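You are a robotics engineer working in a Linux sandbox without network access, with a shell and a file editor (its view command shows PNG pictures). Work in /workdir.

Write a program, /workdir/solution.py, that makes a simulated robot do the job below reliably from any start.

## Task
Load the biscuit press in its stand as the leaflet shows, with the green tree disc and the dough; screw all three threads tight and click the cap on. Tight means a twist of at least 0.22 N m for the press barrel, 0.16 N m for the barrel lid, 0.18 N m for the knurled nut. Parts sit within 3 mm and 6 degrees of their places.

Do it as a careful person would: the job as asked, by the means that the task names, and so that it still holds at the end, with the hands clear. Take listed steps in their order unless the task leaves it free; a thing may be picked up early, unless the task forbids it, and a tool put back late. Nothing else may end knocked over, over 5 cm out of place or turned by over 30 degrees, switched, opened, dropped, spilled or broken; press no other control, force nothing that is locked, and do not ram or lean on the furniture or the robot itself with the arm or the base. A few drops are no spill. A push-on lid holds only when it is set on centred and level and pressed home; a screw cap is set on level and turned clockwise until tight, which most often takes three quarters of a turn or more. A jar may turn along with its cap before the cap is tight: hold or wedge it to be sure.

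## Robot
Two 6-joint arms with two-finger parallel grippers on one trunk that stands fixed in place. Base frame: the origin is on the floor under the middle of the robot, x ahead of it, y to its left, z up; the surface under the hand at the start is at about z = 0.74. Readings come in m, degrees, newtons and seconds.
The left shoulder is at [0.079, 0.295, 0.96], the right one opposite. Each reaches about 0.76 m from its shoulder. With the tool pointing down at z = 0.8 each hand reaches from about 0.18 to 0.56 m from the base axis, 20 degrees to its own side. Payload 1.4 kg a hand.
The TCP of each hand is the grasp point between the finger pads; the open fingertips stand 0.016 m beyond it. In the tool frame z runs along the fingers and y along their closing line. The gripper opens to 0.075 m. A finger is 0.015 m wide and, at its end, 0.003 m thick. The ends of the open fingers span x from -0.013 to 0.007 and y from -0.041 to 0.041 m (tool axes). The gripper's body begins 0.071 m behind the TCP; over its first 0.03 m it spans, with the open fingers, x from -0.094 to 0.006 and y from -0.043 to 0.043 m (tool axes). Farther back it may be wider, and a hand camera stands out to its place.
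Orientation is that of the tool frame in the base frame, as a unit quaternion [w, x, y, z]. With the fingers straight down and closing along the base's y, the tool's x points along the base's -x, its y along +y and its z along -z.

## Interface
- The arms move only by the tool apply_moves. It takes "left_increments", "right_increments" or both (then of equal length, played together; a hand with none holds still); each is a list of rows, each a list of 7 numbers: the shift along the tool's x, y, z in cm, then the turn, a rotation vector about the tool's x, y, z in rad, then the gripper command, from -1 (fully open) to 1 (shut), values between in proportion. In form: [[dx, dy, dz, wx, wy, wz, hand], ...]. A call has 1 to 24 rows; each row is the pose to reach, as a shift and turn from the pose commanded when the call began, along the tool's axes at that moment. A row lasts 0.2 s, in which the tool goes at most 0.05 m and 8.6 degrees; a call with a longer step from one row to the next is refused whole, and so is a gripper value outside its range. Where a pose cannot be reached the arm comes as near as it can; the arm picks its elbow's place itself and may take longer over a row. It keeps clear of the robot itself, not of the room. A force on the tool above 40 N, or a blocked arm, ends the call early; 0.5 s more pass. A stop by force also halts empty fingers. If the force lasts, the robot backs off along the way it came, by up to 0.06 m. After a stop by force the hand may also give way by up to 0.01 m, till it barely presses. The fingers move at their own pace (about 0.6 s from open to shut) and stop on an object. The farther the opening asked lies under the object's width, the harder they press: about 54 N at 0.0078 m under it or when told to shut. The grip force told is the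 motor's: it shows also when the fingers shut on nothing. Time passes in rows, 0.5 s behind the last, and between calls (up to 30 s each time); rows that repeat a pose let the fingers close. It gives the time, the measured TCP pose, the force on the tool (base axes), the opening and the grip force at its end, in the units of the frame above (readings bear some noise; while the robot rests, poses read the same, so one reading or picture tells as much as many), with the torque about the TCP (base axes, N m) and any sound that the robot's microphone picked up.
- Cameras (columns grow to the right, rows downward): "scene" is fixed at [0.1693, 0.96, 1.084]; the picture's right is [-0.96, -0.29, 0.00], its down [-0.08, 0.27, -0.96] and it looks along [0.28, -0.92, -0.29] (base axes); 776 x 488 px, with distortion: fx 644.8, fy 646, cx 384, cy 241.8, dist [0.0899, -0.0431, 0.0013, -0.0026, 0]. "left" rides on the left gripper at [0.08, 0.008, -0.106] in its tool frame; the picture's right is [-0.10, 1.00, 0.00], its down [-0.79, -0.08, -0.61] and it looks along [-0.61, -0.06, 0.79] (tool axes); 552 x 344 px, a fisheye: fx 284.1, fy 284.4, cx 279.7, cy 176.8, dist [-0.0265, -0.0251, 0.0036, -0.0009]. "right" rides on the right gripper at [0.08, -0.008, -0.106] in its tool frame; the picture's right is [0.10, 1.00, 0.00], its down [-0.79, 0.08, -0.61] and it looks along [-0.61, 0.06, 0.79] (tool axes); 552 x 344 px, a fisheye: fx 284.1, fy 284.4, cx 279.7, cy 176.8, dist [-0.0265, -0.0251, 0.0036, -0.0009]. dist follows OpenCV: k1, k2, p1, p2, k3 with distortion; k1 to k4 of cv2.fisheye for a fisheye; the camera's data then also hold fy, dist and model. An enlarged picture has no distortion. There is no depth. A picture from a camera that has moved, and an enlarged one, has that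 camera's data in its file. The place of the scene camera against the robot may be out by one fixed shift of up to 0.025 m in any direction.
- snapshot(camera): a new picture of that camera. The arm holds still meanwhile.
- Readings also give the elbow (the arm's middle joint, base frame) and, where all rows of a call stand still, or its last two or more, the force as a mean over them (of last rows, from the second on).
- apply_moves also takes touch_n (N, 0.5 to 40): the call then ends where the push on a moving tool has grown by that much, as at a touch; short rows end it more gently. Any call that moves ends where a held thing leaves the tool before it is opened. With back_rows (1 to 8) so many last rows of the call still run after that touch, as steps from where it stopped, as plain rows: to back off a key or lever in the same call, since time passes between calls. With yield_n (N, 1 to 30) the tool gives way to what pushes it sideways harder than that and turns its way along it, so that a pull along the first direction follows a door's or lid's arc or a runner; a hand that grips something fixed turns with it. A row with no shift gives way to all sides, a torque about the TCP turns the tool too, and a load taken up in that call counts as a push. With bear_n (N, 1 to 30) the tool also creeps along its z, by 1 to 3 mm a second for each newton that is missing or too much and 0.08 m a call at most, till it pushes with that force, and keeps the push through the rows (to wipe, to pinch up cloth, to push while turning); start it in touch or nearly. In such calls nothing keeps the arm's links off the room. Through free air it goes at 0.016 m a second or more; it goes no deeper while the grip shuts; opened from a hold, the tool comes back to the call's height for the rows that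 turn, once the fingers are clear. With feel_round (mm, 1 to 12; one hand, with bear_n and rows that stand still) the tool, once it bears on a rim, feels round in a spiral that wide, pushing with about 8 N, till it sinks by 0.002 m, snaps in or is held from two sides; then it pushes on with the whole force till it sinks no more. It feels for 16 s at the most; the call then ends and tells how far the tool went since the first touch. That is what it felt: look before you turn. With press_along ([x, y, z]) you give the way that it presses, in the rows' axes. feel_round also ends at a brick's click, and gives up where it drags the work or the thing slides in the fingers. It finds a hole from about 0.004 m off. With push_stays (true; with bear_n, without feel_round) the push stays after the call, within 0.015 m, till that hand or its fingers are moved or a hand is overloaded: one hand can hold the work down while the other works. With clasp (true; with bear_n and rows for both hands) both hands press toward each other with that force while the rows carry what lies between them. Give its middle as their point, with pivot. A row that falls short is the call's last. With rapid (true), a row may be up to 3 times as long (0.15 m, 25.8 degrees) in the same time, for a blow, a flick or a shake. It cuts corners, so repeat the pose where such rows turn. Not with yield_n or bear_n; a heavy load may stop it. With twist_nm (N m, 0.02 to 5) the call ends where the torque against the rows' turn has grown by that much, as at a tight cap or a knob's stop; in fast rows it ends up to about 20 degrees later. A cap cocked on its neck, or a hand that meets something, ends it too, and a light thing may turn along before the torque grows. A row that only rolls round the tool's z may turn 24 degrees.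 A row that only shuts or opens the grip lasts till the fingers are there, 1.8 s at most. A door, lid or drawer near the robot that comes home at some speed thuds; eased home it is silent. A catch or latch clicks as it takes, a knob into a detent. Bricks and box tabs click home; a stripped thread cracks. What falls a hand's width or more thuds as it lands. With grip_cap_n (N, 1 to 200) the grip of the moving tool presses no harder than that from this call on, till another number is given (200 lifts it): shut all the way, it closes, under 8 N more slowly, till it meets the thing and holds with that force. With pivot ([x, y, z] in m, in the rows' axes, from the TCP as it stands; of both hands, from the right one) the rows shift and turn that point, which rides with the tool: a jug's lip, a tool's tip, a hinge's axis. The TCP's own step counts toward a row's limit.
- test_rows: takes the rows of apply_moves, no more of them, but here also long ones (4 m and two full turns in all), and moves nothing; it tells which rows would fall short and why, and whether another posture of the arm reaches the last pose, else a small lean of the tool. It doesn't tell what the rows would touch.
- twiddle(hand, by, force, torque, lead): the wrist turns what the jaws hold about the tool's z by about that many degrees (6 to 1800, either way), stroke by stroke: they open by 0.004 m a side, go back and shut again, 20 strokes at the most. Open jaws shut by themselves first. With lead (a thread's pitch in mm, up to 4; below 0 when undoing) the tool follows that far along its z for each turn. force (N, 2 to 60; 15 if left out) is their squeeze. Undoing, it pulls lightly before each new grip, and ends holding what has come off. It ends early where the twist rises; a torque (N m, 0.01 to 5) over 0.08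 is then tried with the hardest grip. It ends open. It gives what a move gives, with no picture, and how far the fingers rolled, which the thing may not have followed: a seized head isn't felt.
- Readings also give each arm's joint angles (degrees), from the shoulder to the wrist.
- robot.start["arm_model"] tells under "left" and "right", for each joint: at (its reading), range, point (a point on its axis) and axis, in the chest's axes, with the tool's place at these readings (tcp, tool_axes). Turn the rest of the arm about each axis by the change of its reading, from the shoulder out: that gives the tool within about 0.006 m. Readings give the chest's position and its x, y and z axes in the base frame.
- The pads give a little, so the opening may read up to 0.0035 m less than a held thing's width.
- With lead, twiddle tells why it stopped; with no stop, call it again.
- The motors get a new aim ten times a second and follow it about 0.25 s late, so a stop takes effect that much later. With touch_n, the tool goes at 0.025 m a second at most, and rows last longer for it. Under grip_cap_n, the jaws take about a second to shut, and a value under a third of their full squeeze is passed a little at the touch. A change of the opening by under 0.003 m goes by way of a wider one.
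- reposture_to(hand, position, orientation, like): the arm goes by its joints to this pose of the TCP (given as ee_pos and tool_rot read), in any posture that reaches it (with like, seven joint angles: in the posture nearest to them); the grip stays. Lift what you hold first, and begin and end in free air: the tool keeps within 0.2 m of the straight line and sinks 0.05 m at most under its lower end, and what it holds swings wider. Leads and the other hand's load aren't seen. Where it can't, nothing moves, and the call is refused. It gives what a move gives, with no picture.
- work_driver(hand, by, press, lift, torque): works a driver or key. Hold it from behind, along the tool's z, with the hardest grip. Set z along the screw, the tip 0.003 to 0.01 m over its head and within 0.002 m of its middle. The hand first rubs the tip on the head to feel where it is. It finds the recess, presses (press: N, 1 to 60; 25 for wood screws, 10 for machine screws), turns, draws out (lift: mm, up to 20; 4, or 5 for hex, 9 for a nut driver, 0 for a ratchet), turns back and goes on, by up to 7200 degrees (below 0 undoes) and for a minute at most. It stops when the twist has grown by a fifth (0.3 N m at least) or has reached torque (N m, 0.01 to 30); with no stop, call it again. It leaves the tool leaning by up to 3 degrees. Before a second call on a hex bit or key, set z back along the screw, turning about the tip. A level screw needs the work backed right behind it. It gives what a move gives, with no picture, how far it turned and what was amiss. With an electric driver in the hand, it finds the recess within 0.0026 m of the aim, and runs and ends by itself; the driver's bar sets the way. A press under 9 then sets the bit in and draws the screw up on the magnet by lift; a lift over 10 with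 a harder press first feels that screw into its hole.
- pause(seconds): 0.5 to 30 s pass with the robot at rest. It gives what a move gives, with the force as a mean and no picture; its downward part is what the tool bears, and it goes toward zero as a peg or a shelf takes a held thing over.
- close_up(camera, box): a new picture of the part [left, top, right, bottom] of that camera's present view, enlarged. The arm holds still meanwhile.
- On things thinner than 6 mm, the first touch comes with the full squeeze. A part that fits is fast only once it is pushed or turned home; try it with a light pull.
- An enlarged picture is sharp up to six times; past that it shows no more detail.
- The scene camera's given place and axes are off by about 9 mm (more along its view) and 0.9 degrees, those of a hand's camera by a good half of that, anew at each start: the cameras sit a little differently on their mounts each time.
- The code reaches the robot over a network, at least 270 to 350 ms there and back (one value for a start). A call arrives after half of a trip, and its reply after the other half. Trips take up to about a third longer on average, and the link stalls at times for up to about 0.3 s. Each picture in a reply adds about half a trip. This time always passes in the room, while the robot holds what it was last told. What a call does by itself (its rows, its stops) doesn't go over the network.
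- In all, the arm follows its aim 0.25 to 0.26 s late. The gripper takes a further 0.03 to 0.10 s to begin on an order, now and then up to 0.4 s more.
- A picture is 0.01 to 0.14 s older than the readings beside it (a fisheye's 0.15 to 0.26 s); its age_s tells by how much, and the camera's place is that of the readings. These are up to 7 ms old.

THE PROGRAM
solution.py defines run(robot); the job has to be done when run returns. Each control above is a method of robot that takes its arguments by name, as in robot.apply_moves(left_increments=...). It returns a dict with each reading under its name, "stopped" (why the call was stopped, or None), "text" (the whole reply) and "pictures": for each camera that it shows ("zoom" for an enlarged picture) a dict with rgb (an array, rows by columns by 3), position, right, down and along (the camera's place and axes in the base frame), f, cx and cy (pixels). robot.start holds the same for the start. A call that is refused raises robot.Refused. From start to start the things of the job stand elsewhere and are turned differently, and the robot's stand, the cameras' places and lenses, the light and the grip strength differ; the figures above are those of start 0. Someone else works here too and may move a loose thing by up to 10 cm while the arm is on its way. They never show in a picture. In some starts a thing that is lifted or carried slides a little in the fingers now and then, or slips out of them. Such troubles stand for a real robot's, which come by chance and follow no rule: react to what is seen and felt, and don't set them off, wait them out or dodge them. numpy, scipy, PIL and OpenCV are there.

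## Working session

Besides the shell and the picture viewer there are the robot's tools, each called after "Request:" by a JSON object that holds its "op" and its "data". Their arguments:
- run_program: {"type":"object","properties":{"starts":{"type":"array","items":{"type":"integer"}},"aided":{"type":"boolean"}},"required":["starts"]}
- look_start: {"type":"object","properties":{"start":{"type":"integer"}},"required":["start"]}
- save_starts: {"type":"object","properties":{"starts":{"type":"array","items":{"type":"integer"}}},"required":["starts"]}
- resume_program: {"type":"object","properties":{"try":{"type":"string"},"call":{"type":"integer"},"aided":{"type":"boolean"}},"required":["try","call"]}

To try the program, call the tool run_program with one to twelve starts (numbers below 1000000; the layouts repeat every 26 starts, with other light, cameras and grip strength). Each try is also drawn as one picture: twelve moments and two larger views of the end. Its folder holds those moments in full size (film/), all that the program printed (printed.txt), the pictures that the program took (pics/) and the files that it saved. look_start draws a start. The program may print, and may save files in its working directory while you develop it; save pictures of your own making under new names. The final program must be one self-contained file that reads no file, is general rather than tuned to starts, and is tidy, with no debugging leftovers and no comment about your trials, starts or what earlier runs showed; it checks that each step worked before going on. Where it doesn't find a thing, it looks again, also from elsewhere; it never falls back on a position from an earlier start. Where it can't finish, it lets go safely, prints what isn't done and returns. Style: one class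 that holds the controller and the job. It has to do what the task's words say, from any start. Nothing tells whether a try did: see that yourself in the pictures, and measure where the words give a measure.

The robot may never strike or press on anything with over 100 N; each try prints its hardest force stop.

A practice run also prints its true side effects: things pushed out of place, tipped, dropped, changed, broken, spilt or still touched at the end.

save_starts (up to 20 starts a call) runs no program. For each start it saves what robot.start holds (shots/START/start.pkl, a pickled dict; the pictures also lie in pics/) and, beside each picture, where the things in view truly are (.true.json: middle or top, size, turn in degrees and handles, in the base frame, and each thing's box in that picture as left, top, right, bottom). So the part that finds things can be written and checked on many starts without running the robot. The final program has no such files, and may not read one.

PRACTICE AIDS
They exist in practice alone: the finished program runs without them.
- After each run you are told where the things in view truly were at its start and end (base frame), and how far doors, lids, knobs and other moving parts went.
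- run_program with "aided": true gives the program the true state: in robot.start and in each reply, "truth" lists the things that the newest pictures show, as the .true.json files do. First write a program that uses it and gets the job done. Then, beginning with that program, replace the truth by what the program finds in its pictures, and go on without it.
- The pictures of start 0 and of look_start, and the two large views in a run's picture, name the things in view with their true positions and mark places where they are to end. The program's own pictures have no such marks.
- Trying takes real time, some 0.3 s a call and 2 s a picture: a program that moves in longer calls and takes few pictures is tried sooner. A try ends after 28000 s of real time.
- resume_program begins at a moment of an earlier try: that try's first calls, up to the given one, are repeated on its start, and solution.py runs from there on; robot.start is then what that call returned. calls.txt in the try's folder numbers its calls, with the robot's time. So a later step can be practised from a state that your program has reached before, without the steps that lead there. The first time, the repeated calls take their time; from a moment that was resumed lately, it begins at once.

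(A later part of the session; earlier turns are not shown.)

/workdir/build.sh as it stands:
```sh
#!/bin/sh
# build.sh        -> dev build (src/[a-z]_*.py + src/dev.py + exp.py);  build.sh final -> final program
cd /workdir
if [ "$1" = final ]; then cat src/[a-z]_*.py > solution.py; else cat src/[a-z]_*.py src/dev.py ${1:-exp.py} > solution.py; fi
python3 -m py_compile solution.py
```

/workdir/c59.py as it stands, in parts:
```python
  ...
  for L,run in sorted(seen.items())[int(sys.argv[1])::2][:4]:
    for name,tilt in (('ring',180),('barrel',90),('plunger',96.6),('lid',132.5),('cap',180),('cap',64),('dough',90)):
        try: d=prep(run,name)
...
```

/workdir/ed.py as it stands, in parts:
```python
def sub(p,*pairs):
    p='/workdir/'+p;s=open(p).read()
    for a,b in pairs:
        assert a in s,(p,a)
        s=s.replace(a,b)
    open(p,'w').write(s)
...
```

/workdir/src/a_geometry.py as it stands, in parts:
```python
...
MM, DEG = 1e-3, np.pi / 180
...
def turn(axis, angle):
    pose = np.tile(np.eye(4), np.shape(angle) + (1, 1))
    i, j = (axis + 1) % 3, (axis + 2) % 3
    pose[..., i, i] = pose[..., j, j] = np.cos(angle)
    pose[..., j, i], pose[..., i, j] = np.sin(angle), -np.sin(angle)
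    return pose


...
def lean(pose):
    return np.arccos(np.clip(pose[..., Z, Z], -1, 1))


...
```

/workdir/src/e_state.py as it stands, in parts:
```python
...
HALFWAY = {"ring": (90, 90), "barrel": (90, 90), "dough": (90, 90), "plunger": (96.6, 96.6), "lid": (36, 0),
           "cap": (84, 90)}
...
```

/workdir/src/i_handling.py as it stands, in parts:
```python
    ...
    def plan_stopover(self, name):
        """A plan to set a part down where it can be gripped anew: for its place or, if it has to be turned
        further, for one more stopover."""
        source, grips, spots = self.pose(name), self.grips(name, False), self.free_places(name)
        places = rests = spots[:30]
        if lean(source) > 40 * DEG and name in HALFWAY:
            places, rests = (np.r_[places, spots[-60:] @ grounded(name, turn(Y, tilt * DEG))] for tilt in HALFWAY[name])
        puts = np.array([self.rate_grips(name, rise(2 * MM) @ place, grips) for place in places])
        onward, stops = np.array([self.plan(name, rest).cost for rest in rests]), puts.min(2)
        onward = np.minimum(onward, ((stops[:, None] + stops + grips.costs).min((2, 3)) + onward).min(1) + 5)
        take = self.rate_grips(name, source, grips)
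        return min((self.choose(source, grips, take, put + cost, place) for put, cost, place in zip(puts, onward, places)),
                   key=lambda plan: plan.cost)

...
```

```bash
cd /workdir && cat src/f_seeing.py src/g_finding.py src/dev.py; cat lz lx
```

```text
    # --------------------------------------------------------------------------------- seeing

    def picture(self, hand, box=None):
        """A picture from a hand's camera, or a close-up of a box in it, once the arm is at rest."""
        for _ in range(2):
            if box is None:
                picture = self.robot.snapshot(camera=hand)["pictures"][hand]
            else:
                picture = self.robot.close_up(camera=hand, box=[int(edge) for edge in box])["pictures"]["zoom"]
            sway = as_step(inv(self.read_tool(hand) @ self.arms[hand].mount) @ self.read_camera(picture))
            if norm(sway[:3]) < 3 * MM and norm(sway[3:]) < 0.55 * DEG:
                break
            self.take_in(self.robot.pause(seconds=0.5))
        return picture

    def close_up(self, hand, box):
        picture = self.picture(hand, box)
        return Record(hand=hand, focal=picture["f"], centre=np.array([picture["cx"], picture["cy"]]) - 0.5,
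                      image=cv2.GaussianBlur(picture["rgb"].astype(np.float32), (0, 0), 0.7), maps={},
                      fingers={side: fingers_mesh(self.opening(side)) for side in HANDS})

    def snap(self, hand, point, radius):
        """A close-up of a ball round a point."""
        lens = self.arms[hand].lens
        local = apply(inv(self.pose((hand, "camera"))), point)
        half = np.clip(lens["f"] * radius / norm(local), 46, 165)
        middle = np.clip(fisheye(local, lens), half, np.array(lens["rgb"].shape[1::-1]) - 1 - half)
        return self.close_up(hand, [*middle - half, *middle + half])

    def blockers(self, shot, name, pose):
        """The shadows of all that may hide a thing at this pose in the camera's frame."""
        eye = inv(self.pose((shot.hand, "camera")))
        meshes = []
        for hand in HANDS:
            tool = eye @ self.pose(hand)
            meshes += [(PALM, tool)] + [(shot.fingers[hand], tool)] * (hand != name)
        if name not in HANDS:
            target = apply(pose, [0, 0, HEIGHT[name] / 2])
            for other in self.things:
                if other != name and other in MESHES:
                    place = eye @ self.pose(other)
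                    middle = apply(place, [0, 0, HEIGHT[other] / 2])
                    if norm(middle - target * norm(middle) / norm(target)) < RADIUS[name] + RADIUS[other]:
                        meshes.append((MESHES[other], place))
        return np.concatenate([shadow_cones(*mesh) for mesh in meshes], 1)

    def match(self, shot, name):
        """Fits a thing, or a hand's fingers, where the filter expects it in a shot."""
        pose, slopes = self.relative((shot.hand, "camera"), name)
        ray = inv(pose)[:3, 3]
        spread = slopes @ self.spread @ slopes.T + np.diag(doubts(0.15, 0.2, 0.2, 0.2) ** 2)
        spread[:3, :3] += np.outer(ray, ray) * (0.002 if name in ("stand", *HANDS) else 0.008) ** 2
        mesh = shot.fingers[name] if name in HANDS else MESHES[name]
        fit = fit_edges(mesh, pose, spread, shot, self.blockers(shot, name, pose))
        fit.slopes, fit.spread = slopes, spread
        return fit

    def observe(self, shot, name, least=0.33):
        """Learns from a thing in a shot, and tells whether it was seen where it was expected."""
        fit = self.match(shot, name)
        if fit.score < least or fit.surprise > 40:
            return False
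        if name == "stand" and norm(fit.step[:3]) > 0.012:
            # After a long step the filter's slopes are stale, so the shot is fitted once more.
            self.learn(fit.slopes, fit.spread, fit.step, 0)
            return self.observe(shot, name, least)
        self.learn(fit.slopes, fit.spread, fit.step, fit.information)
        return True

    def look(self, hand, names, point=None, radius=None):
        """Takes a close-up, by default of the last thing named, and gives the names of those seen."""
        if point is None:
            point, radius = self.middle(names[-1]), RADIUS[names[-1]] + 0.025
        shot = self.snap(hand, point, radius)
        return [name for name in names if self.observe(shot, name)]

    def viewpoints(self, hand, point, distances, elevations, ignore=(), rolls=(0,)):
        """Postures from which a hand's camera has a point in plain view between the open fingers."""
        swing, distance, elevation, roll, nod = grid(np.arange(-70, 71, 14) * DEG, distances,
                                                     np.array(elevations) * DEG, np.array(rolls) * DEG,
                                                     np.array([6, 18]) * DEG)
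        azimuth = heading(point - shoulder(hand)) + swing
        mount = self.value[hand, "camera"]
        squint = np.arctan2(-mount[X, Z], mount[Z, Z]) - nod
        eye = shift(*point) @ turn(Z, azimuth) @ turn(Y, np.pi / 2 + elevation) @ rise(-distance)
        joints = self.joints_for(hand, eye @ turn(Z, roll) @ turn(Y, squint) @ shift(*-mount[:3, 3]))
        k = np.flatnonzero((joint_room(joints) > 4 * DEG) & (joints[:, 2] > 42 * DEG))
        k = k[self.gaps(hand, joints[k]).min(-1) > 0.03]
        sight = point + (eye[k, None, :3, 3] - point) * np.linspace(0.25, 0.9, 12)[:, None]
        free = clearance(sight, 0, self.obstacles(hand, ignore))[:, 1:].min(-1)
        return Record(joints=joints[k], azimuth=azimuth[k], swing=swing[k], elevation=elevation[k],
                      distance=distance[k], roll=roll[k], nod=nod[k], blocked=np.clip(1 - free / 0.025, 0, 3))

    def view(self, hand, point, distance, elevation, swing=0, roll=0, ignore=()):
        """Brings a camera as near as it can to looking at a point in the given way (in degrees)."""
        views = self.viewpoints(hand, point, distance + np.array([0, 0.05, 0.12, 0.2]), range(15, 76, 12), ignore,
                                sorted({0, roll}))
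        cost = (np.abs(views.swing - swing * DEG) + np.abs(views.elevation - elevation * DEG) + views.blocked
                + np.abs(views.roll - roll * DEG) + 4 * views.distance - views.nod / 2)
        return any(self.travel(hand, views.joints[k]) for k in np.argsort(cost)[:3])

    # -------------------------------------------------------------------------------- finding

    def missing(self):
        return [name for name in ("stand", *PARTS) if name not in self.things]

    def mounted(self):
        return ["stand"] + [name for name in PARTS if self.parent.get(name) == "stand"]

    def overview(self, hand):
        """A wide view from a hand's camera, with the hand itself masked out."""
        rgb = self.picture(hand)["rgb"]
        view = Record(camera=self.pose((hand, "camera")), lens=self.arms[hand].lens)
        gripper = apply(self.pose(hand), np.r_[fingers_mesh(self.opening(hand)).faces, PALM.faces])
        view.clear = (rgb.max(2) > 8) & ~hulls(view, gripper)
        view.hsv = as_hsv(balanced(rgb, view.clear))
        view.free, view.ground = view.clear.copy(), painted(view.hsv, TABLE_PAINT)
        return view

    def in_sight(self, hand, view, point, name):
        """Whether a wide view would show a thing plainly if it stood at this point."""
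        local = apply(inv(view.camera), point)
        patch = cv2.getRectSubPix(np.pad(view.clear, 1).astype(np.uint8), (25, 25), tuple(fisheye(local, view.lens)))
        room = clearance(np.linspace(point, view.camera[:3, 3], 30)[3:], 0, self.obstacles(hand, [name]))
        return norm(local) < 0.8 and patch.all() and room[1:].min() > 5 * MM

    def recognise(self, hand, name, spot):
        """Takes a close-up of a spot and tries a thing there in all the ways that it may rest."""
        shot, camera = self.snap(hand, spot, RADIUS[name] + 0.045), self.pose((hand, "camera"))
        eye, best, last = camera[:3, 3], Record(score=-1), self.value.get(name)
        bases = [base for base in ("coaster", "disc rest", "stand") if base in self.things]
        gaps = clearance(spot[None] * [1, 1, 0] + [0, 0, TABLE], 0.03, [(self.pose(b), SOLIDS[b][0]) for b in bases])
        bases = [*np.compress(gaps[1:] < 0, bases)] + ["disc rest"] * (name in ("disc", "heart", "star"))
        floors = {0, *(HEIGHT[base] for base in bases)}
        level = doubts(50 if name == "stand" else 12, 2.5 if bases else 0.3, 0.1, 5)
        # A part that was lost on the way may have come to lean on something.
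        lost = name in self.known and name in PARTS
        options = [level] + [doubts(12, 8, 12, 8)] * lost
        for tilt in PAINTS[name].fallen if lost else PAINTS[name].tilts:
            poses = [onto_ray(name, pose, eye, spot) for pose in resting_poses(name, tilt, floors)]
            blockers = self.blockers(shot, name, inv(camera) @ poses[0])
            lines = [outline(MESHES[name], inv(camera) @ pose, shot, blockers, 130) for pose in poses]
            reach = 0.035 * shot.focal / norm(spot - eye)
            votes = [best_swing(line, shot, reach)[1] if len(line.points) else 0 for line in lines]
            for k, doubt in product(np.argsort(votes)[-3:], options):
                self.assume(name, poses[k], doubt)
                fit = self.match(shot, name)
                shown = len(fit.line.points) / (len(outline(MESHES[name], fit.pose, shot).points) + 1)
                score = fit.score * min(1, shown / 0.8) - 0.08 * (tilt > 0) - 0.1 * (doubt is not level)
                if score > best.score:
                    best = Record(score=score, pose=poses[k] if doubt is level else camera @ fit.pose, doubt=doubt,
                                  spot=apply(camera @ fit.pose, PAINTS[name].spot))
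        self.assume(name, onto_ray(name, best.pose, eye, best.spot), best.doubt)
        if best.score > 0.33 and self.observe(shot, name, 0.38):
            self.known.add(name)
            return True
        self.forget(name)
        self.value[name] = self.value[name] if last is None else last
        return False

    def confirm(self, hand, name):
        """Whether a thing is still seen where it was; if not, it has to be found anew."""
        if not self.look(hand, [name]):
            self.forget(name)
        return name in self.things

    def scan(self, hand, names=tuple(PAINTS)):
        """Looks over the table: finds things that are not yet known, and notices those that have gone."""
        view = self.overview(hand)
        for name in [name for name in names if name in self.things]:
            spot, spots = apply(self.pose(name), PAINTS[name].spot), colour_spots(view, name)
            ray = (spot - view.camera[:3, 3]) / norm(spot - view.camera[:3, 3])
            if (name in self.mounted() or (norm(np.cross(spots - spot, ray), axis=1) < 0.018).any()
                    or not self.in_sight(hand, view, spot, name) or self.confirm(hand, name)):
                explain(view, name, self.pose(name))
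        for name in [name for name in names if name not in self.things]:
            spots = [spot for spot in colour_spots(view, name)[:5] if self.in_sight(hand, view, spot, name)]
            if any(self.recognise(hand, name, spot) for spot in spots[:2]):
                explain(view, name, self.pose(name))
        if "heart" in self.things and "star" in self.things:
            heart, star = self.middle("heart")[:2], self.middle("star")[:2]
            self.assume("disc rest", shift(*(heart + star) / 2, TABLE) @ turn(Z, heading(heart - star)), np.zeros(6))
        return from_above(view, [painted(view.hsv, TABLE_PAINT)])[0] > 0.5

    def study_fingers(self, hand):
        """Finds how a camera sits on its hand from the fingers' outlines."""
        seen = 0
        for opening, least in ((30, 0.6), (55, 0.6), (20, 0.55), (45, 0.5), (10, 0.45), (35, 0.4)):
            if seen < 2:
                self.set_jaws(hand, opening * MM)
                seen += self.observe(self.snap(hand, apply(self.pose(hand), [0, 0, -0.02]), 0.055), hand, least)
        self.set_jaws(hand, FULL_OPENING)

    def study_stand(self, hand, least):
        """Looks at the stand from several sides; true if it fits ever better, and worse when given a quarter turn."""
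        seen = 0
        for tried, style in enumerate(cycle(STAND_VIEWS)):
            if self.view(hand, self.middle("stand"), *style, ignore=["stand"]):
                shot = self.snap(hand, self.middle("stand"), 0.125 if seen else 0.17)
                seen += self.observe(shot, "stand", least + 0.04 * seen)
                if seen == 4:
                    pose, spread = self.relative((hand, "camera"), "stand")[0], np.diag(doubts(1, 1, 0.3, 0.3) ** 2)
                    fits = [fit_edges(MESHES["stand"], pose @ turn(Z, yaw), spread, shot) for yaw in (0, np.pi / 2)]
                    return fits[0].score > fits[1].score
            if tried > 2 * seen:
                return False

    def calibrate(self, hand):
        """Finds an arm's errors from the stand, starting over from elsewhere if the views do not agree."""
        self.view(hand, np.array([0.47, -0.05 * SIDE[hand], TABLE]), 0.45, 51)
        self.study_fingers(hand)
        before = deepcopy((self.value, self.spread, self.slot, self.things))
        for tried in range(8):
            if "stand" not in self.things:
                self.scan(hand, ["stand"])
            if "stand" in self.things and self.study_stand(hand, 0.38 - 0.01 * tried):
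                return
            self.value, self.spread, self.slot, self.things = deepcopy(before)
            if tried and "stand" in self.things:
                self.forget("stand")
            self.view(hand, np.array([0.48, 0, TABLE]) + self.random.normal(0, [0.06, 0.1, 0]), 0.45, 55)
        raise RuntimeError("the stand was not found")

    def survey(self):
        for hand in HANDS:
            self.park(OTHER[hand])
            self.calibrate(hand)
            for x, y, distance, elevation in ((0.55, 0.08, 0.48, 51), (0.38, 0.38, 0.42, 63), (0.28, 0.08, 0.42, 63)):
                if self.view(hand, np.array([x, -y * SIDE[hand], TABLE]), distance, elevation):
                    self.bare |= self.scan(hand)
        table = table_cells(self.bare, np.array([self.middle(name) for name in self.things]))
        self.bare &= table
        self.assume("leaflet", leaflet_pose(self.bare), np.zeros(6))
        for hand in HANDS:
            self.assume(hand + " wall", wall_pose(table, hand), np.zeros(6))

    def search(self):
        """Looks for missing parts: first near where they were last, then all over the table."""
        for tried in range(18):
            if not self.missing():
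                return
            name = self.missing()[0]
            point = self.random.choice(CELLS[self.bare])
            if name in self.known and tried in (0, 1, 2, 4, 8):
                point = self.value[name][:3, 3] + self.random.normal(0, 0.02 * tried, 3)
            point = np.clip(point, [0.25, -0.5, TABLE], [0.7, 0.5, TABLE])
            hand = HANDS[int((point[Y] < 0) != (tried % 3 == 2))]
            self.park(OTHER[hand])
            if self.view(hand, point, 0.35, 63 - 15 * (tried % 2), self.random.normal(0, 30) * (tried > 0)):
                self.scan(hand)
        if self.missing():
            raise RuntimeError("not found: " + ", ".join(self.missing()))



# ======================= development only =======================
import sys, time, pickle, traceback, os, glob
np.set_printoptions(suppress=True, linewidth=220, precision=2)
TRUE = {'filling stand': 'stand', 'disc ring': 'ring', 'tree disc': 'disc', 'chilled dough roll': 'dough', 'press plunger': 'plunger',
        'finger bar': 'bar', 'press barrel': 'barrel', 'barrel lid': 'lid', 'knurled nut': 'nut', 'push cap': 'cap', 'heart disc': 'heart',
        'star disc': 'star', 'dough coaster': 'coaster', 'biscuit press leaflet': 'leaflet'}
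U = np.r_[[1e3] * 3, [1 / DEG] * 3]
def true_pose(t):
    n = TRUE[t['name']]
    return shift(*t['centre']) @ turn(Z, t['yaw'] * DEG) @ turn(Y, t['tilt'] * DEG) @ rise(-HEIGHT[n] / 2)

class Spy:
    def __init__(s, robot):
        s.r = robot; s.start = robot.start; s.Refused = robot.Refused; s.n = 0; s.truth = {}; s.rows = []; s.real = 0; s.take(robot.start); s.pics = 0
    def take(s, r):
        for t in r.get('truth') or []:
            if t['name'] in TRUE: s.truth[TRUE[t['name']]] = t
    def __getattr__(s, name):
        def call(**kw):
            t0 = time.time(); r = getattr(s.r, name)(**kw); s.real += time.time() - t0; s.n += 1; s.last = r; s.take(r); s.pics += name == 'close_up'
            extra = [l for l in r['text'].split('\n') if not l.startswith(('left_', 'right_', 'time:', 'chest ', 'stops so far', 'head pan', 'left joints allow', 'right joints allow'))]
            if name not in ('close_up', 'snapshot') and (extra or r['stopped']): print('   #%d' % s.n, name, '|'.join(extra), '' if not r['stopped'] or r['stopped'] in r['text'] else r['stopped'])
            return r
        return call

class Dev(PressLoader):
    verbose = False
    def __init__(self, robot):
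        os.makedirs('d', exist_ok=True)
        if robot.start.get('time', 1) == 0: super().__init__(Spy(robot))
        else: self.robot = Spy(robot); self.restore('/workdir/runs/%s/state_%s.pkl' % RESUME)
    def send(self, hand, aims, **o):
        q0 = self.arms[hand].joints; ok = super().send(hand, aims, **o); a = self.arms[hand]
        self.robot.rows.append(dict(n=self.robot.n, hand=hand, q0=q0, aims=solve_joints(hand, aims), q=a.joints, o=o, by=sys._getframe(2).f_code.co_name, reply={k: v for k, v in self.reply.items() if k not in ('text', 'pictures', 'truth')}))
        if self.verbose:
            print('   #%d' % self.robot.n, hand, len(aims), o, 'p', self.pose(hand)[:3, 3] * 1e3, 'lag', (aims[-1] - self.read_tool(hand))[:3, 3] * 1e3, 'F', self.reply[hand + '_force'], 'M', self.reply[hand + '_ft_torque'], 'w', self.opening(hand), self.reply[hand + '_grip_force'])
        return ok
    def picture(self, hand, box=None):
        n = self.robot.n; T = frames(hand, self.arms[hand].joints)[6]; self.pic = p = super().picture(hand, box); e = as_step(inv(T) @ frames(hand, self.arms[hand].joints)[6]) * U
        if self.robot.n > n + 1: print('   #%d retook %d sway' % (n, self.robot.n - n - 1), e.round(1))
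        return p
    def close_up(self, hand, box):
        shot = super().close_up(hand, box); shot.n = self.robot.n; shot.rgb = self.pic['rgb']; shot.tool = frames(hand, self.arms[hand].joints)[6]; return shot
    def match(self, shot, name, *a, **k):
        fit = super().match(shot, name, *a, **k); self.fit = fit; return fit
    def observe(self, shot, name, *a, **k):
        ok = super().observe(shot, name, *a, **k); f = self.fit; t = self.robot.truth.get(name)
        if not hasattr(shot, 'fits'): print('\n   #%d%s' % (shot.n, shot.hand[0]), end='')
        if f.score: print(' %s%s %.2f' % ('' if ok else 'MISS-', name, f.score) + ('/%.0f/%.1f' % (f.surprise, norm(f.step[:3]) * 1e3) if f.score else ''), end='')
        if not hasattr(shot, 'fits'): shot.fits = {}
        shot.fits[name] = dict(pose=f.pose, ok=ok, score=f.score, pixels=f.line.pixels, w=getattr(f, 'weights', np.zeros(len(f.line.pixels))))
        self.keep(shot)
        return ok
    def keep(self, shot):
        if not os.path.exists('d/%04d.png' % shot.n): cv2.imwrite('d/%04d.png' % shot.n, shot.rgb[..., ::-1])
        pickle.dump(dict(hand=shot.hand, tool=shot.tool, focal=shot.focal, centre=shot.centre, fits=getattr(shot, 'fits', {}), camera=self.pose((shot.hand, 'camera')),
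                         poses={n: self.pose(n) for n in self.things + list(HANDS)}, parent={n: self.parent[n] for n in self.things}, opening={h: self.opening(h) for h in HANDS}, truth=dict(self.robot.truth)), open('d/%04d.pkl' % shot.n, 'wb'))
    def overview(self, hand):
        v = super().overview(hand); n = self.robot.n; cv2.imwrite('d/w%04d.png' % n, self.robot.last['pictures'][hand]['rgb'][..., ::-1])
        pickle.dump(dict(hand=hand, tag='survey', lens={k: x for k, x in v.lens.items() if k != 'rgb'}, camera=v.camera, poses={k: self.pose(k) for k in HANDS}, joints={k: self.arms[k].joints for k in HANDS}, truth=dict(self.robot.truth)), open('d/w%04d.pkl' % n, 'wb'))
        print('   #%d wide %s' % (n, hand), *self.missing()); return v
    def pick(self, name, p):
        print('PICK', name, p.hand, 'cost %.1f pitch %.0f' % (p.cost, 180 - lean(p.put) / DEG), 'at', self.pose(name)[:3, 3] * 1e3, 'tilt %.0f' % (lean(self.pose(name)) / DEG), '' if p.target is None else 'VIA %s' % p.target[:2, 3])
        super().pick(name, p); print('   width', self.opening(p.hand), self.reply[p.hand + '_grip_force']); self.plan_used = p
    def drag(self, name, p):
        print('DRAG', name, p.hand, 'cost %.1f pitch %.0f elbow %.0f' % (getattr(p, 'cost', 0), 180 - lean(self.pose(name) @ p.touch) / DEG, getattr(p, 'elbow', 0) / DEG), 'at', self.pose(name)[:3, 3] * 1e3, 'way', p.way[:2, 3] * 1e3); super().drag(name, p)
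    def insert(self, name):
        self.save(name + '_held'); super().insert(name)
    def lower(self, name, gate):
        e = lambda: (self.pose(name) - self.above(gate, gate.end, name))[:3, 3] * 1e3; a = e(); ok = super().lower(name, gate)
        t = self.robot.truth; tr = (np.array(t[name]['centre']) - t['stand']['centre'])[:2] * 1e3 if name in t else ''
        print('LOWER', name, gate.guide, ok, a.round(1), 'true', tr, e().round(1), 'lean %.1f' % (lean(self.pose(name)) / DEG), 'grip', (as_step(inv(PAD) @ self.value[name] @ self.plan_used.put @ PAD) * U).round(1), self.reply[self.parent[name] + '_force']); return ok
    def drive(self, hand, path, *a, **k):
        y = heading(self.pose(hand)[:, Y]); z = self.pose(hand)[2, 3]; ok = super().drive(hand, path, *a, **k)
        if sys._getframe(1).f_code.co_name == 'settle': print(' s%.1f' % (norm((frames(hand, path[-1])[6] - self.read_tool(hand))[:3, 3]) * 1e3), end='')
        if 'push' in k: print('   #%d turn %.0f dz %.1f twist %.2f w %.1f top %.1f' % (self.robot.n, wrap(y - heading(self.pose(hand)[:, Y])) / DEG, (self.pose(hand)[2, 3] - z) * 1e3, self.twist(hand), self.opening(hand) * 1e3, self.height(self.mounted()[-1]) * 1e3), 'pad', ((self.pose(hand) @ PAD - self.pose('stand'))[:3, 3] * 1e3).round(1), self.reply[hand + '_force'])
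        return ok
    def sits(self, name, h):
        ok = super().sits(name, h); show(self, name); ok or print('DOES NOT SIT'); return ok
    def step(self, name):
        self.save(name); super().step(name)
    def save(self, tag):
        print('== checkpoint', tag, 'call', self.robot.n, 'time', self.reply['time'], 'real %.0f' % (time.time() - T0))
        pickle.dump((self.robot.n, {k: v for k, v in vars(self).items() if k not in ('robot', 'fit', 'pic')}), open('state_%s.pkl' % tag, 'wb'))
    def restore(self, path):
        self.robot.n, d = pickle.load(open(path, 'rb')); vars(self).update(d)
        fs = [f for f in sorted(glob.glob(os.path.dirname(path) + '/d/*.pkl')) if int(f[-8:-4]) <= self.robot.n]
        if fs: self.robot.truth = pickle.load(open(fs[-1], 'rb'))['truth']
    def from_truth(self):
        for n, t in self.robot.truth.items():
            if n not in self.things: self.assume(n, true_pose(t), doubts(5, 0.3, 0.1, 3 if n in ('stand', 'ring', 'bar') else .01))

_print = print
def print(*a, **k):
    if 'end' in k or 'file' in k: return _print(*a, **k)
    _print('\n' + ' '.join(map(str, a)), end='', flush=True)
def show(d, name):
    T = inv(d.pose('stand')) @ d.pose(name); t = d.robot.truth
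    print('>>', name, 'foot', (T[:3, 3] * 1e3).round(1), 'lean %.1f yaw %.1f' % (lean(T) / DEG, heading(T[:, X]) / DEG), 'stand', (d.pose('stand')[:2, 3] * 1e3).round(1), '%.1f' % (heading(d.pose('stand')[:, X]) / DEG),
          *(['TRUE', (np.array(t[name]['centre']) - [*t['stand']['centre'][:2], .74 + HEIGHT[name] / 2]) * 1e3, t[name]['yaw'], t[name]['tilt'], t['stand']['centre'][:2], t['stand']['yaw']] if name in t else []))
T0 = time.time()
def run(robot):
    global T0
    T0 = time.time(); out = sys.stdout; sys.stdout = open('log.txt', 'w', buffering=1); d = Dev(robot)
    try: experiment(d)
    except Exception: traceback.print_exc(file=sys.stdout); print(traceback.format_exc()[-500:], file=out)
    pickle.dump(d.robot.rows, open('rows.pkl', 'wb'))
    print('calls', d.robot.n, 'pics', d.robot.pics, 'real %.0f' % (time.time() - T0), 'in calls %.0f' % d.robot.real, getattr(d, 'verdict', ''), file=out); sys.stdout = out

#!/usr/bin/env python3
# lz run... : only what is unusual
import sys,re,glob
for pat in sys.argv[1:]:
  for run in sorted(glob.glob('/workdir/runs/'+pat+'*')):
    print('#####',run.split('/')[-1]);L=open(run+'/log.txt').read().split('\n');out='';tw=[]
    for l in L:
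        l=re.sub(r'#\d+ \w+ head pan, tilt: \[.*?\]( s\S+)?','',l)
        l=re.sub(r' +',' ',l).replace('[ ','[').strip()
        if m:=re.match(r'== checkpoint (\w+) call (\d+)',l):
            if '_' not in m[1]: print(out);out='%s@%s:'%(m[1],m[2])
        elif m:=re.match(r'(PICK|DRAG) \w+ (\w)\w+ cost (\S+) pitch (\S+)(.*)',l):
            out+=' %s %s c%s p%s%s%s'%(m[1][0],m[2],m[3],m[4],' VIA'*('VIA' in l),''.join(' tilt'+t for t in re.findall(r'tilt (\d\d+)',l)))
        elif m:=re.match(r'LOWER \w+ \w+ (\w+) \[.*?\] true (?:\[.*?\] )?(\[.*?\]) lean \S+ grip \[(.*?)\]',l):
            g=[float(x) for x in m[3].split()];out+=' %s%s'%('L' if m[1]=='True' else 'FAIL',m[2])+(' grip%s'%g if max(map(abs,g))>3 else '');tw=[]
        elif m:=re.search(r' turn (\S+) dz \S+ twist (\S+)',l):
            if abs(float(m[1]))>4: tw=[]
            else: tw.append(m[2].replace('0.','.'))
        elif l.startswith('>>'):
            if l.split()[1] in('barrel','lid','nut'): out+=' tw '+' '.join(tw)
            out+=' => '+re.search(r'foot (\[.*?\])',l)[1]
        elif re.match(r'#\d+[lr]\b',l):
            n=out.split('@')[0]
            if 'MISS-'+n+' ' in l: out+=' miss'+l.split()[0]
        elif l and not re.match(r'width|#\d+ wide (left|right)$',l) and 'torque grew' not in l and 'retook' not in l and (out or 'wide' not in l): out+=' {'+l.replace('; the commanded pose is now the measured one','').replace('apply_moves ','')[:110]+'}'
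    print(out)
#!/bin/sh
for r in runs/$1*; do echo "## $r"; grep -a '^XX\|^DRAG\|Error\|VIA\|stopped\|reach' $r/log.txt | sed 's/ \+/ /g; s/\[ /[/g; s/\. / /g; s/\.\]/]/g; s/ at \[[^]]*\]//; s/cost 0.0 //; s/ elbow 0//; s/; the commanded.*//; s/XX //' | cut -c1-130 | head -${2:-40}; done
```

```bash
cd /workdir && cat src/d_colours.py; cat off.py; cat exp.py; cat ed.py
```

```text
# ----------------------------------------------------------------------- spotting things by colour

def paint(hue, saturation, value, height=0, radius=0, tilts=(0,), leans=()):
    """What a thing looks like: ranges of colour (degrees, per cent) in a patch round a point of its
    axis (mm), the tilts (degrees) at which it may rest and those at which it may end after a fall."""
    return Record(hue=hue, saturation=saturation, value=value, spot=np.array([0, 0, height]) * MM, radius=radius * MM,
                  tilts=np.radians(tilts), fallen=np.radians(tilts + leans))


BLUISH = paint((180, 240), (7, 50), (25, 95))
TABLE_RGB = np.array([102, 115, 128], np.float32)
TABLE_PAINT = paint((195, 225), (13, 28), (42, 58))
PAINTS = {
    "stand": paint((15, 50), (7, 24), (52, 85), 20, 75),
    "heart": paint((-20, 15), (25, 55), (45, 130), 4, 22),
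    "star": paint((34, 60), (50, 100), (55, 130), 4, 22),
    "disc": paint((105, 160), (25, 75), (25, 90), 4, 22),
    "lid": paint((-12, 10), (48, 100), (25, 110), 14, 28, tilts=(0, 132.5, 90)),
    "coaster": paint((0, 70), (0, 16), (64, 130), 5, 44),
    "dough": paint((32, 50), (28, 56), (40, 130), 33, 25, tilts=(0, 90), leans=(65,)),
    "nut": paint((32, 56), (48, 100), (20, 110), 7, 17),
    "cap": paint((0, 360), (0, 22), (8, 33), 17, 19, tilts=(0, 180, 90, 64)),
    "bar": paint((0, 360), (0, 22), (8, 33), 6, 28),
    "plunger": paint((0, 70), (0, 16), (58, 130), 6, 19, tilts=(0, 96.6), leans=(80, 107)),
    "barrel": paint((-35, 14), (11, 70), (22, 62), 75, 24, tilts=(0, 90), leans=(35, 70, 108)),
    "ring": paint((0, 360), (0, 12), (40, 130), 14, 31, tilts=(0, 180), leans=(90,)),
}
CELL = 4 * MM
CELLS = np.stack(np.meshgrid(np.arange(0.05, 0.95, CELL), np.arange(-0.75, 0.75, CELL), TABLE), -1)[:, :, 0]


def as_hsv(rgb):
    return cv2.cvtColor(rgb / np.float32(255), cv2.COLOR_RGB2HSV) * np.float32([1, 100, 100])


def painted(hsv, colour):
    hue, saturation, value = np.moveaxis(hsv, -1, 0)
    return ((((hue - colour.hue[0]) % 360 <= colour.hue[1] - colour.hue[0]) | (saturation < 4))
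            & (saturation == np.clip(saturation, *colour.saturation)) & (value == np.clip(value, *colour.value)))


def balanced(rgb, free):
    """A picture with light and colour cast taken out, so that the table looks the same all over."""
    rgb = rgb.astype(np.float32)
    even = cv2.morphologyEx(rgb.sum(2), cv2.MORPH_GRADIENT, np.ones((7, 7))) < 0.1 * rgb.sum(2)
    table = np.dstack([rgb, np.ones_like(free)]) * (painted(as_hsv(rgb), BLUISH) & even & free)[..., None]
    local = cv2.GaussianBlur(table, (0, 0), 25) + 0.03 * table.mean((0, 1)) + 1e-6 * np.float32([*TABLE_RGB, 1])
    return rgb * TABLE_RGB * local[..., 3:] / local[..., :3]


def hulls(view, patches):
    """A mask of a wide view that covers the hull of each set of points, with a margin."""
    mask = np.zeros(view.lens["rgb"].shape[:2], np.uint8)
    for pixels in fisheye(apply(inv(view.camera), patches), view.lens):
        cv2.fillConvexPoly(mask, cv2.convexHull(pixels.round().astype(np.int32)), 1)
    return cv2.dilate(mask, np.ones((7, 7))) > 0


def explain(view, name, pose):
    """Takes a known thing out of a wide view. Those on which others may rest count as ground."""
    mask = hulls(view, [apply(pose, MESHES[name].edges[:, 0])])
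    if name in ("stand", "coaster"):
        view.ground |= mask & painted(view.hsv, PAINTS[name])
    else:
        view.free &= ~mask


def from_above(view, masks, height=0):
    """Masks of a wide view, laid out on the cells of a plane this high above the table."""
    pixels = fisheye(apply(inv(view.camera) @ rise(height), CELLS), view.lens).astype(np.float32)
    return [cv2.remap((mask & view.free).astype(np.float32), pixels, None, cv2.INTER_LINEAR) for mask in masks]


def share(cells, zone):
    return cv2.filter2D(cells, -1, zone / zone.sum())


def colour_spots(view, name):
    """Points, best first, where a wide view has a patch of a thing's colour and size on the table."""
    colour = PAINTS[name]
    mine, ground, free = from_above(view, [painted(view.hsv, colour) & ~view.ground, view.ground, True], colour.spot[Z])
    reach = int((colour.radius + 0.045) / CELL)
    away = np.hypot(*np.mgrid[-reach:reach + 1, -reach:reach + 1]) * CELL - colour.radius
    around = (away > 0.012) & (away < 0.045)
    score = share(mine, away < 0) - 1.5 * share(mine, around) / (share(free, around) + 0.01)
    score *= np.clip(3 * share(ground, around) / (share(free, around) + 0.1) - 0.3, 0, 1)
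    score = cv2.GaussianBlur(score, (0, 0), 1)
    peaks = (score > (0.06 if name == "barrel" else 0.2)) & (score == cv2.dilate(score, np.ones((reach, reach))))
    return (CELLS + colour.spot)[peaks][np.argsort(-score[peaks])]


def grounded(name, pose):
    """A pose moved so that the thing's middle is above the origin and its lowest point level with it."""
    x, y, _ = apply(pose, [0, 0, HEIGHT[name] / 2])
    return shift(-x, -y, -apply(pose, MESHES[name].edges)[..., Z].min()) @ pose


def resting_poses(name, tilt, floors):
    """The ways in which a thing may rest at this tilt on floors of these heights."""
    period = {"stand": 180, "bar": 180, "ring": 60}.get(name, 360 if np.sin(tilt) > 0.01 else 1)
    yaw, floor = grid(np.arange(0, period, 10) * DEG, list(floors))
    return rise(TABLE + floor) @ turn(Z, yaw) @ grounded(name, turn(Y, tilt) @ turn(Z, 30 * DEG))


def onto_ray(name, pose, eye, spot):
    """Slides a thing over its floor until its coloured patch is on the ray from an eye to a spot."""
    mark = apply(pose, PAINTS[name].spot)
    return shift(*eye + (spot - eye) * (mark - eye)[Z] / (spot - eye)[Z] - mark) @ pose


def table_cells(bare, places):
    """The cells of the table: the widest stretch of those that are bare or near these places of things."""
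    cells = bare | (norm(CELLS[..., None, :2] - places[:, :2], axis=-1).min(-1) < 0.07)
    labels = cv2.connectedComponents(cv2.morphologyEx(cells.astype(np.uint8), cv2.MORPH_OPEN, np.ones((13, 13))))[1]
    return labels == np.bincount(labels[labels > 0]).argmax()


def wall_pose(table, hand):
    """Where a wall may stand at the table's end on one side."""
    points = CELLS[table]
    way = np.append(max(np.diff(cv2.boxPoints(cv2.minAreaRect(np.float32(points[:, :2]))), axis=0), key=norm), 0)
    way *= np.copysign(1 / norm(way), -SIDE[hand] * way[Y])
    return turn(Z, heading(way)) @ shift(max((points @ way).max(), shoulder(hand) @ way + 0.24) + 0.1, 0, TABLE)


def leaflet_pose(bare):
    """Where the leaflet's easel stands: a notch of its width in the far side of the bare table."""
    bare, best = bare.astype(np.float32), (-np.inf, None)
    down, across = np.mgrid[-70:71, -70:71] * CELL
    for yaw in np.arange(-150, -29, 4) * DEG:
        x, y = np.abs(across * np.cos(yaw) + down * np.sin(yaw)), down * np.cos(yaw) - across * np.sin(yaw)
        score = (share(bare, (x < 0.21) & (y < 0) & (y > -0.03)) - 2 * share(bare, (x < 0.21) & (y > 0) & (y < 0.08))
                 + share(bare, (x > 0.21) & (x < 0.25) & (y > 0) & (y < 0.08)))
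        if score.max() > best[0]:
            best = score.max(), shift(*CELLS.reshape(-1, 3)[score.argmax()]) @ turn(Z, yaw) @ shift(0, 0.193, 0)
    return best[1]

"""offline helpers: loads the program's code and saved shots"""
import glob,pickle,sys,time
exec(compile(''.join(open(f).read() for f in sorted(glob.glob('/workdir/src/[a-z]_*.py')))+open('/workdir/src/dev.py').read().split('class Spy')[0],'prog','exec'))
SURVEYS=sorted(glob.glob('/workdir/runs/02[345]_start*'),key=lambda r:int(r[-2:]))
def blank(cls=None):
    s=pickle.load(open('/workdir/shots/0/start.pkl','rb'))
    return (cls or PressLoader)(Record(start=s,pause=lambda **k:s,snapshot=lambda **k:s))
def wides(run):
    for f in sorted(glob.glob(run+'/d/w*.pkl')):
        z=pickle.load(open(f,'rb'));z['rgb']=cv2.imread(f[:-3]+'png')[...,::-1].copy();z['file']=f;yield z
def truth(run): return pickle.load(open(run+'/truth.pkl','rb'))
def zoom(f):
    z=pickle.load(open(f,'rb'));rgb=cv2.imread(f[:-3]+'png')[...,::-1].copy()
    return Record(rgb=rgb,maps={},image=cv2.GaussianBlur(rgb.astype(np.float32),(0,0),.7),fingers={h:fingers_mesh(z['opening'][h]) for h in HANDS},file=f,**z)
def loader(run,cls=None):
    d=blank(cls)
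    for z in wides(run):
        h=z['hand'];d.arms[h].lens=dict(z['lens'],rgb=z['rgb']);d.arms[h].mount=d.value[h,'camera']=inv(frames(h,z['joints'][h])[6])@d.read_camera(z['lens'])
    for h in HANDS: d.arms[h].joints=PARKED
    return d
np.set_printoptions(suppress=True, linewidth=220, precision=2)
def state(run,tag,cls=None):
    d=blank(cls);vars(d).update(pickle.load(open('/workdir/runs/%s/state_%s.pkl'%(run,tag),'rb'))[1]);return d
def why(d,n,h,final=False,top=4):
    names=['table']+[m for m in d.things if m!=n for s in SOLIDS[m]]+['plate','trunk','shl','shr','own','spare']
    g=d.grips(n,final)[0].reshape(-1,4,4);q=d.joints_for(h,d.pose(n)@g);G=d.gaps(h,q,PARTS[n].opening,d.solids([n]));room=joint_room(q)/DEG
    for i in np.argsort(-np.minimum(room,G.min(1)*1e3*4))[:top]:
        print(n,h,'pitch %.0f'%(180-lean(g[i])/DEG),((g[i]@PAD)[:3,3]*1e3).round(),(q[i]/DEG).round(),'room %.0f'%room[i],[(names[j],round(float(G[i,j])*1e3,1)) for j in np.argsort(G[i])[:2]])

def experiment(d):
    d.load()
def sub(p,*pairs):
    p='/workdir/'+p;s=open(p).read()
    for a,b in pairs:
        assert a in s,(p,a)
        s=s.replace(a,b)
    open(p,'w').write(s)
def between(p,a,b,new):
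    p='/workdir/'+p;s=open(p).read();i=s.index(a);j=s.index(b,i) if b else len(s);open(p,'w').write(s[:i]+new+s[j:])
```

```bash
cd /workdir && export OMP_NUM_THREADS=1 OPENBLAS_NUM_THREADS=1 && cat > /tmp/p.py <<'EOF'
from ed import *
sub('src/i_handling.py',('''        places = rests = spots[:30]
        if lean(source) > 40 * DEG and name in HALFWAY:
            places, rests = (np.r_[places, spots[-60:] @ grounded(name, turn(Y, tilt * DEG))] for tilt in HALFWAY[name])
''','''        ways = [(np.eye(4),) * 2]
        if lean(source) > 40 * DEG and name in HALFWAY:
            ways += [(source,) * 2, tipped(np.radians(HALFWAY[name]))]
        places, rests = np.concatenate([[spots[k::3][:36] @ grounded(name, pose) for pose in way]
                                        for k, way in enumerate(ways)], 1)
'''))
sub('src/d_colours.py',('''def grounded(name''','''def tipped(tilt):
    """A pose that lays a thing over, a hexagon toward one of its flats."""
    return turn(Y, tilt) @ turn(Z, 30 * DEG)


def grounded(name'''),('grounded(name, turn(Y, tilt) @ turn(Z, 30 * DEG))','grounded(name, tipped(tilt))'))
sub('c59.py',("(('ring',180),('barrel',90),('plunger',96.6),('lid',132.5),('cap',180),('cap',64),('dough',90))","(('ring',180),('lid',132.5),('lid',132.5),('cap',64))"))
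EOF
PYTHONPATH=. python3 /tmp/p.py && ./build.sh && (timeout 560 python3 c59.py 0 > /tmp/a0 2>&1 & timeout 560 python3 c59.py 1 > /tmp/a1 2>&1; wait; cat /tmp/a0 /tmp/a1 | cut -c1-150)
```

```text
0 ring 180 [ 0.6  -0.01] 28s r c21 p126 ->90 | r c10 p56 ->0 | r c3 p35 [array([-0.  ,  0.83]), array([ 0.  , -0.64])]
0 lid 132.5 [0.61 0.33] 25s l c15 p145 ->132 | r c1 p52 
0 lid 132.5 [ 0.47 -0.08] 25s r c14 p135 ->132 | r c1 p52 
0 cap 64 [ 0.51 -0.08] 0s r c3 p52 
5 ring 180 [0.53 0.12] 28s l c19 p126 ->90 | l c10 p56 ->0 | r c3 p35 [array([-0.01,  0.77]), array([ 0.01, -0.64])]
5 lid 132.5 [0.44 0.17] 26s r c6 p75 ->36 | l c1 p52 
5 lid 132.5 [0.43 0.28] 26s l c13 p180 ->132 | l c1 p52 
5 cap 64 [0.48 0.05] 38s l c11 p75 ->64 | l c7 p105 ->84 | r c1 p52 
7 ring 180 [0.34 0.05] 19s r c19 p126 ->90 | r c10 p56 ->0 | l c3 p35 [array([0.  , 0.73]), array([ 0.  , -0.67])]
7 lid 132.5 [0.41 0.18] 20s r c14 p126 ->132 | r c1 p52 
7 lid 132.5 [ 0.59 -0.33] 20s r c6 p90 ->36 | r c1 p52 
7 cap 64 [ 0.6  -0.13] 18s r c6 p90 ->64 | l c6 p52 
9 ring 180 [0.55 0.03] 23s l c34 p129 ->90 | l c17 p56 ->0 | l c3 p35 [array([-0.  ,  0.72]), array([ 0.  , -0.67])]
9 lid 132.5 [ 0.52 -0.28] 20s r c14 p145 ->132 | r c1 p52 
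9 lid 132.5 [0.59 0.15] 19s l c20 p165 ->132 | r c1 p52 
9 cap 64 [0.49 0.08] 36s l c5 p80 ->64 | r c10 p135 ->90 | r c3 p52 
3 ring 180 [0.51 0.07] 28s l c20 p126 ->90 | l c9 p56 ->0 | l c3 p35 [array([0.  , 0.68]), array([ 0.  , -0.72])]
3 lid 132.5 [0.58 0.03] 25s l c6 p75 ->36 | r c1 p52 
3 lid 132.5 [ 0.43 -0.13] 25s r c7 p90 ->36 | r c1 p52 
3 cap 64 [0.43 0.14] 0s l c2 p54 
6 ring 180 [0.32 0.07] 27s l c17 p126 ->90 | l c9 p56 ->0 | l c3 p35 [array([0.  , 0.83]), array([ 0.  , -0.64])]
8 ring 180 [0.46 0.11] 27s r c20 p126 ->90 | r c10 p56 ->0 | r c3 p35 [array([0.  , 0.73]), array([ 0.  , -0.67])]
8 lid 132.5 [0.41 0.09] 24s r c8 p75 ->36 | l c1 p52 
8 lid 132.5 [ 0.47 -0.2 ] 21s r c6 p75 ->36 | l c1 p52 
8 cap 64 [0.36 0.11] 0s l c1 p45 
10 ring 180 [ 0.54 -0.16] 22s r c21 p126 ->90 | r c10 p56 ->0 | r c3 p35 [array([0.  , 0.73]), array([ 0.  , -0.67])]
10 lid 132.5 [ 0.28 -0.35] 18s r c11 p145 ->132 | l c1 p52 
10 lid 132.5 [ 0.35 -0.19] 20s r c5 p90 ->36 | r c1 p52 
10 cap 64 [ 0.37 -0.07] 0s l c4 p45 
```

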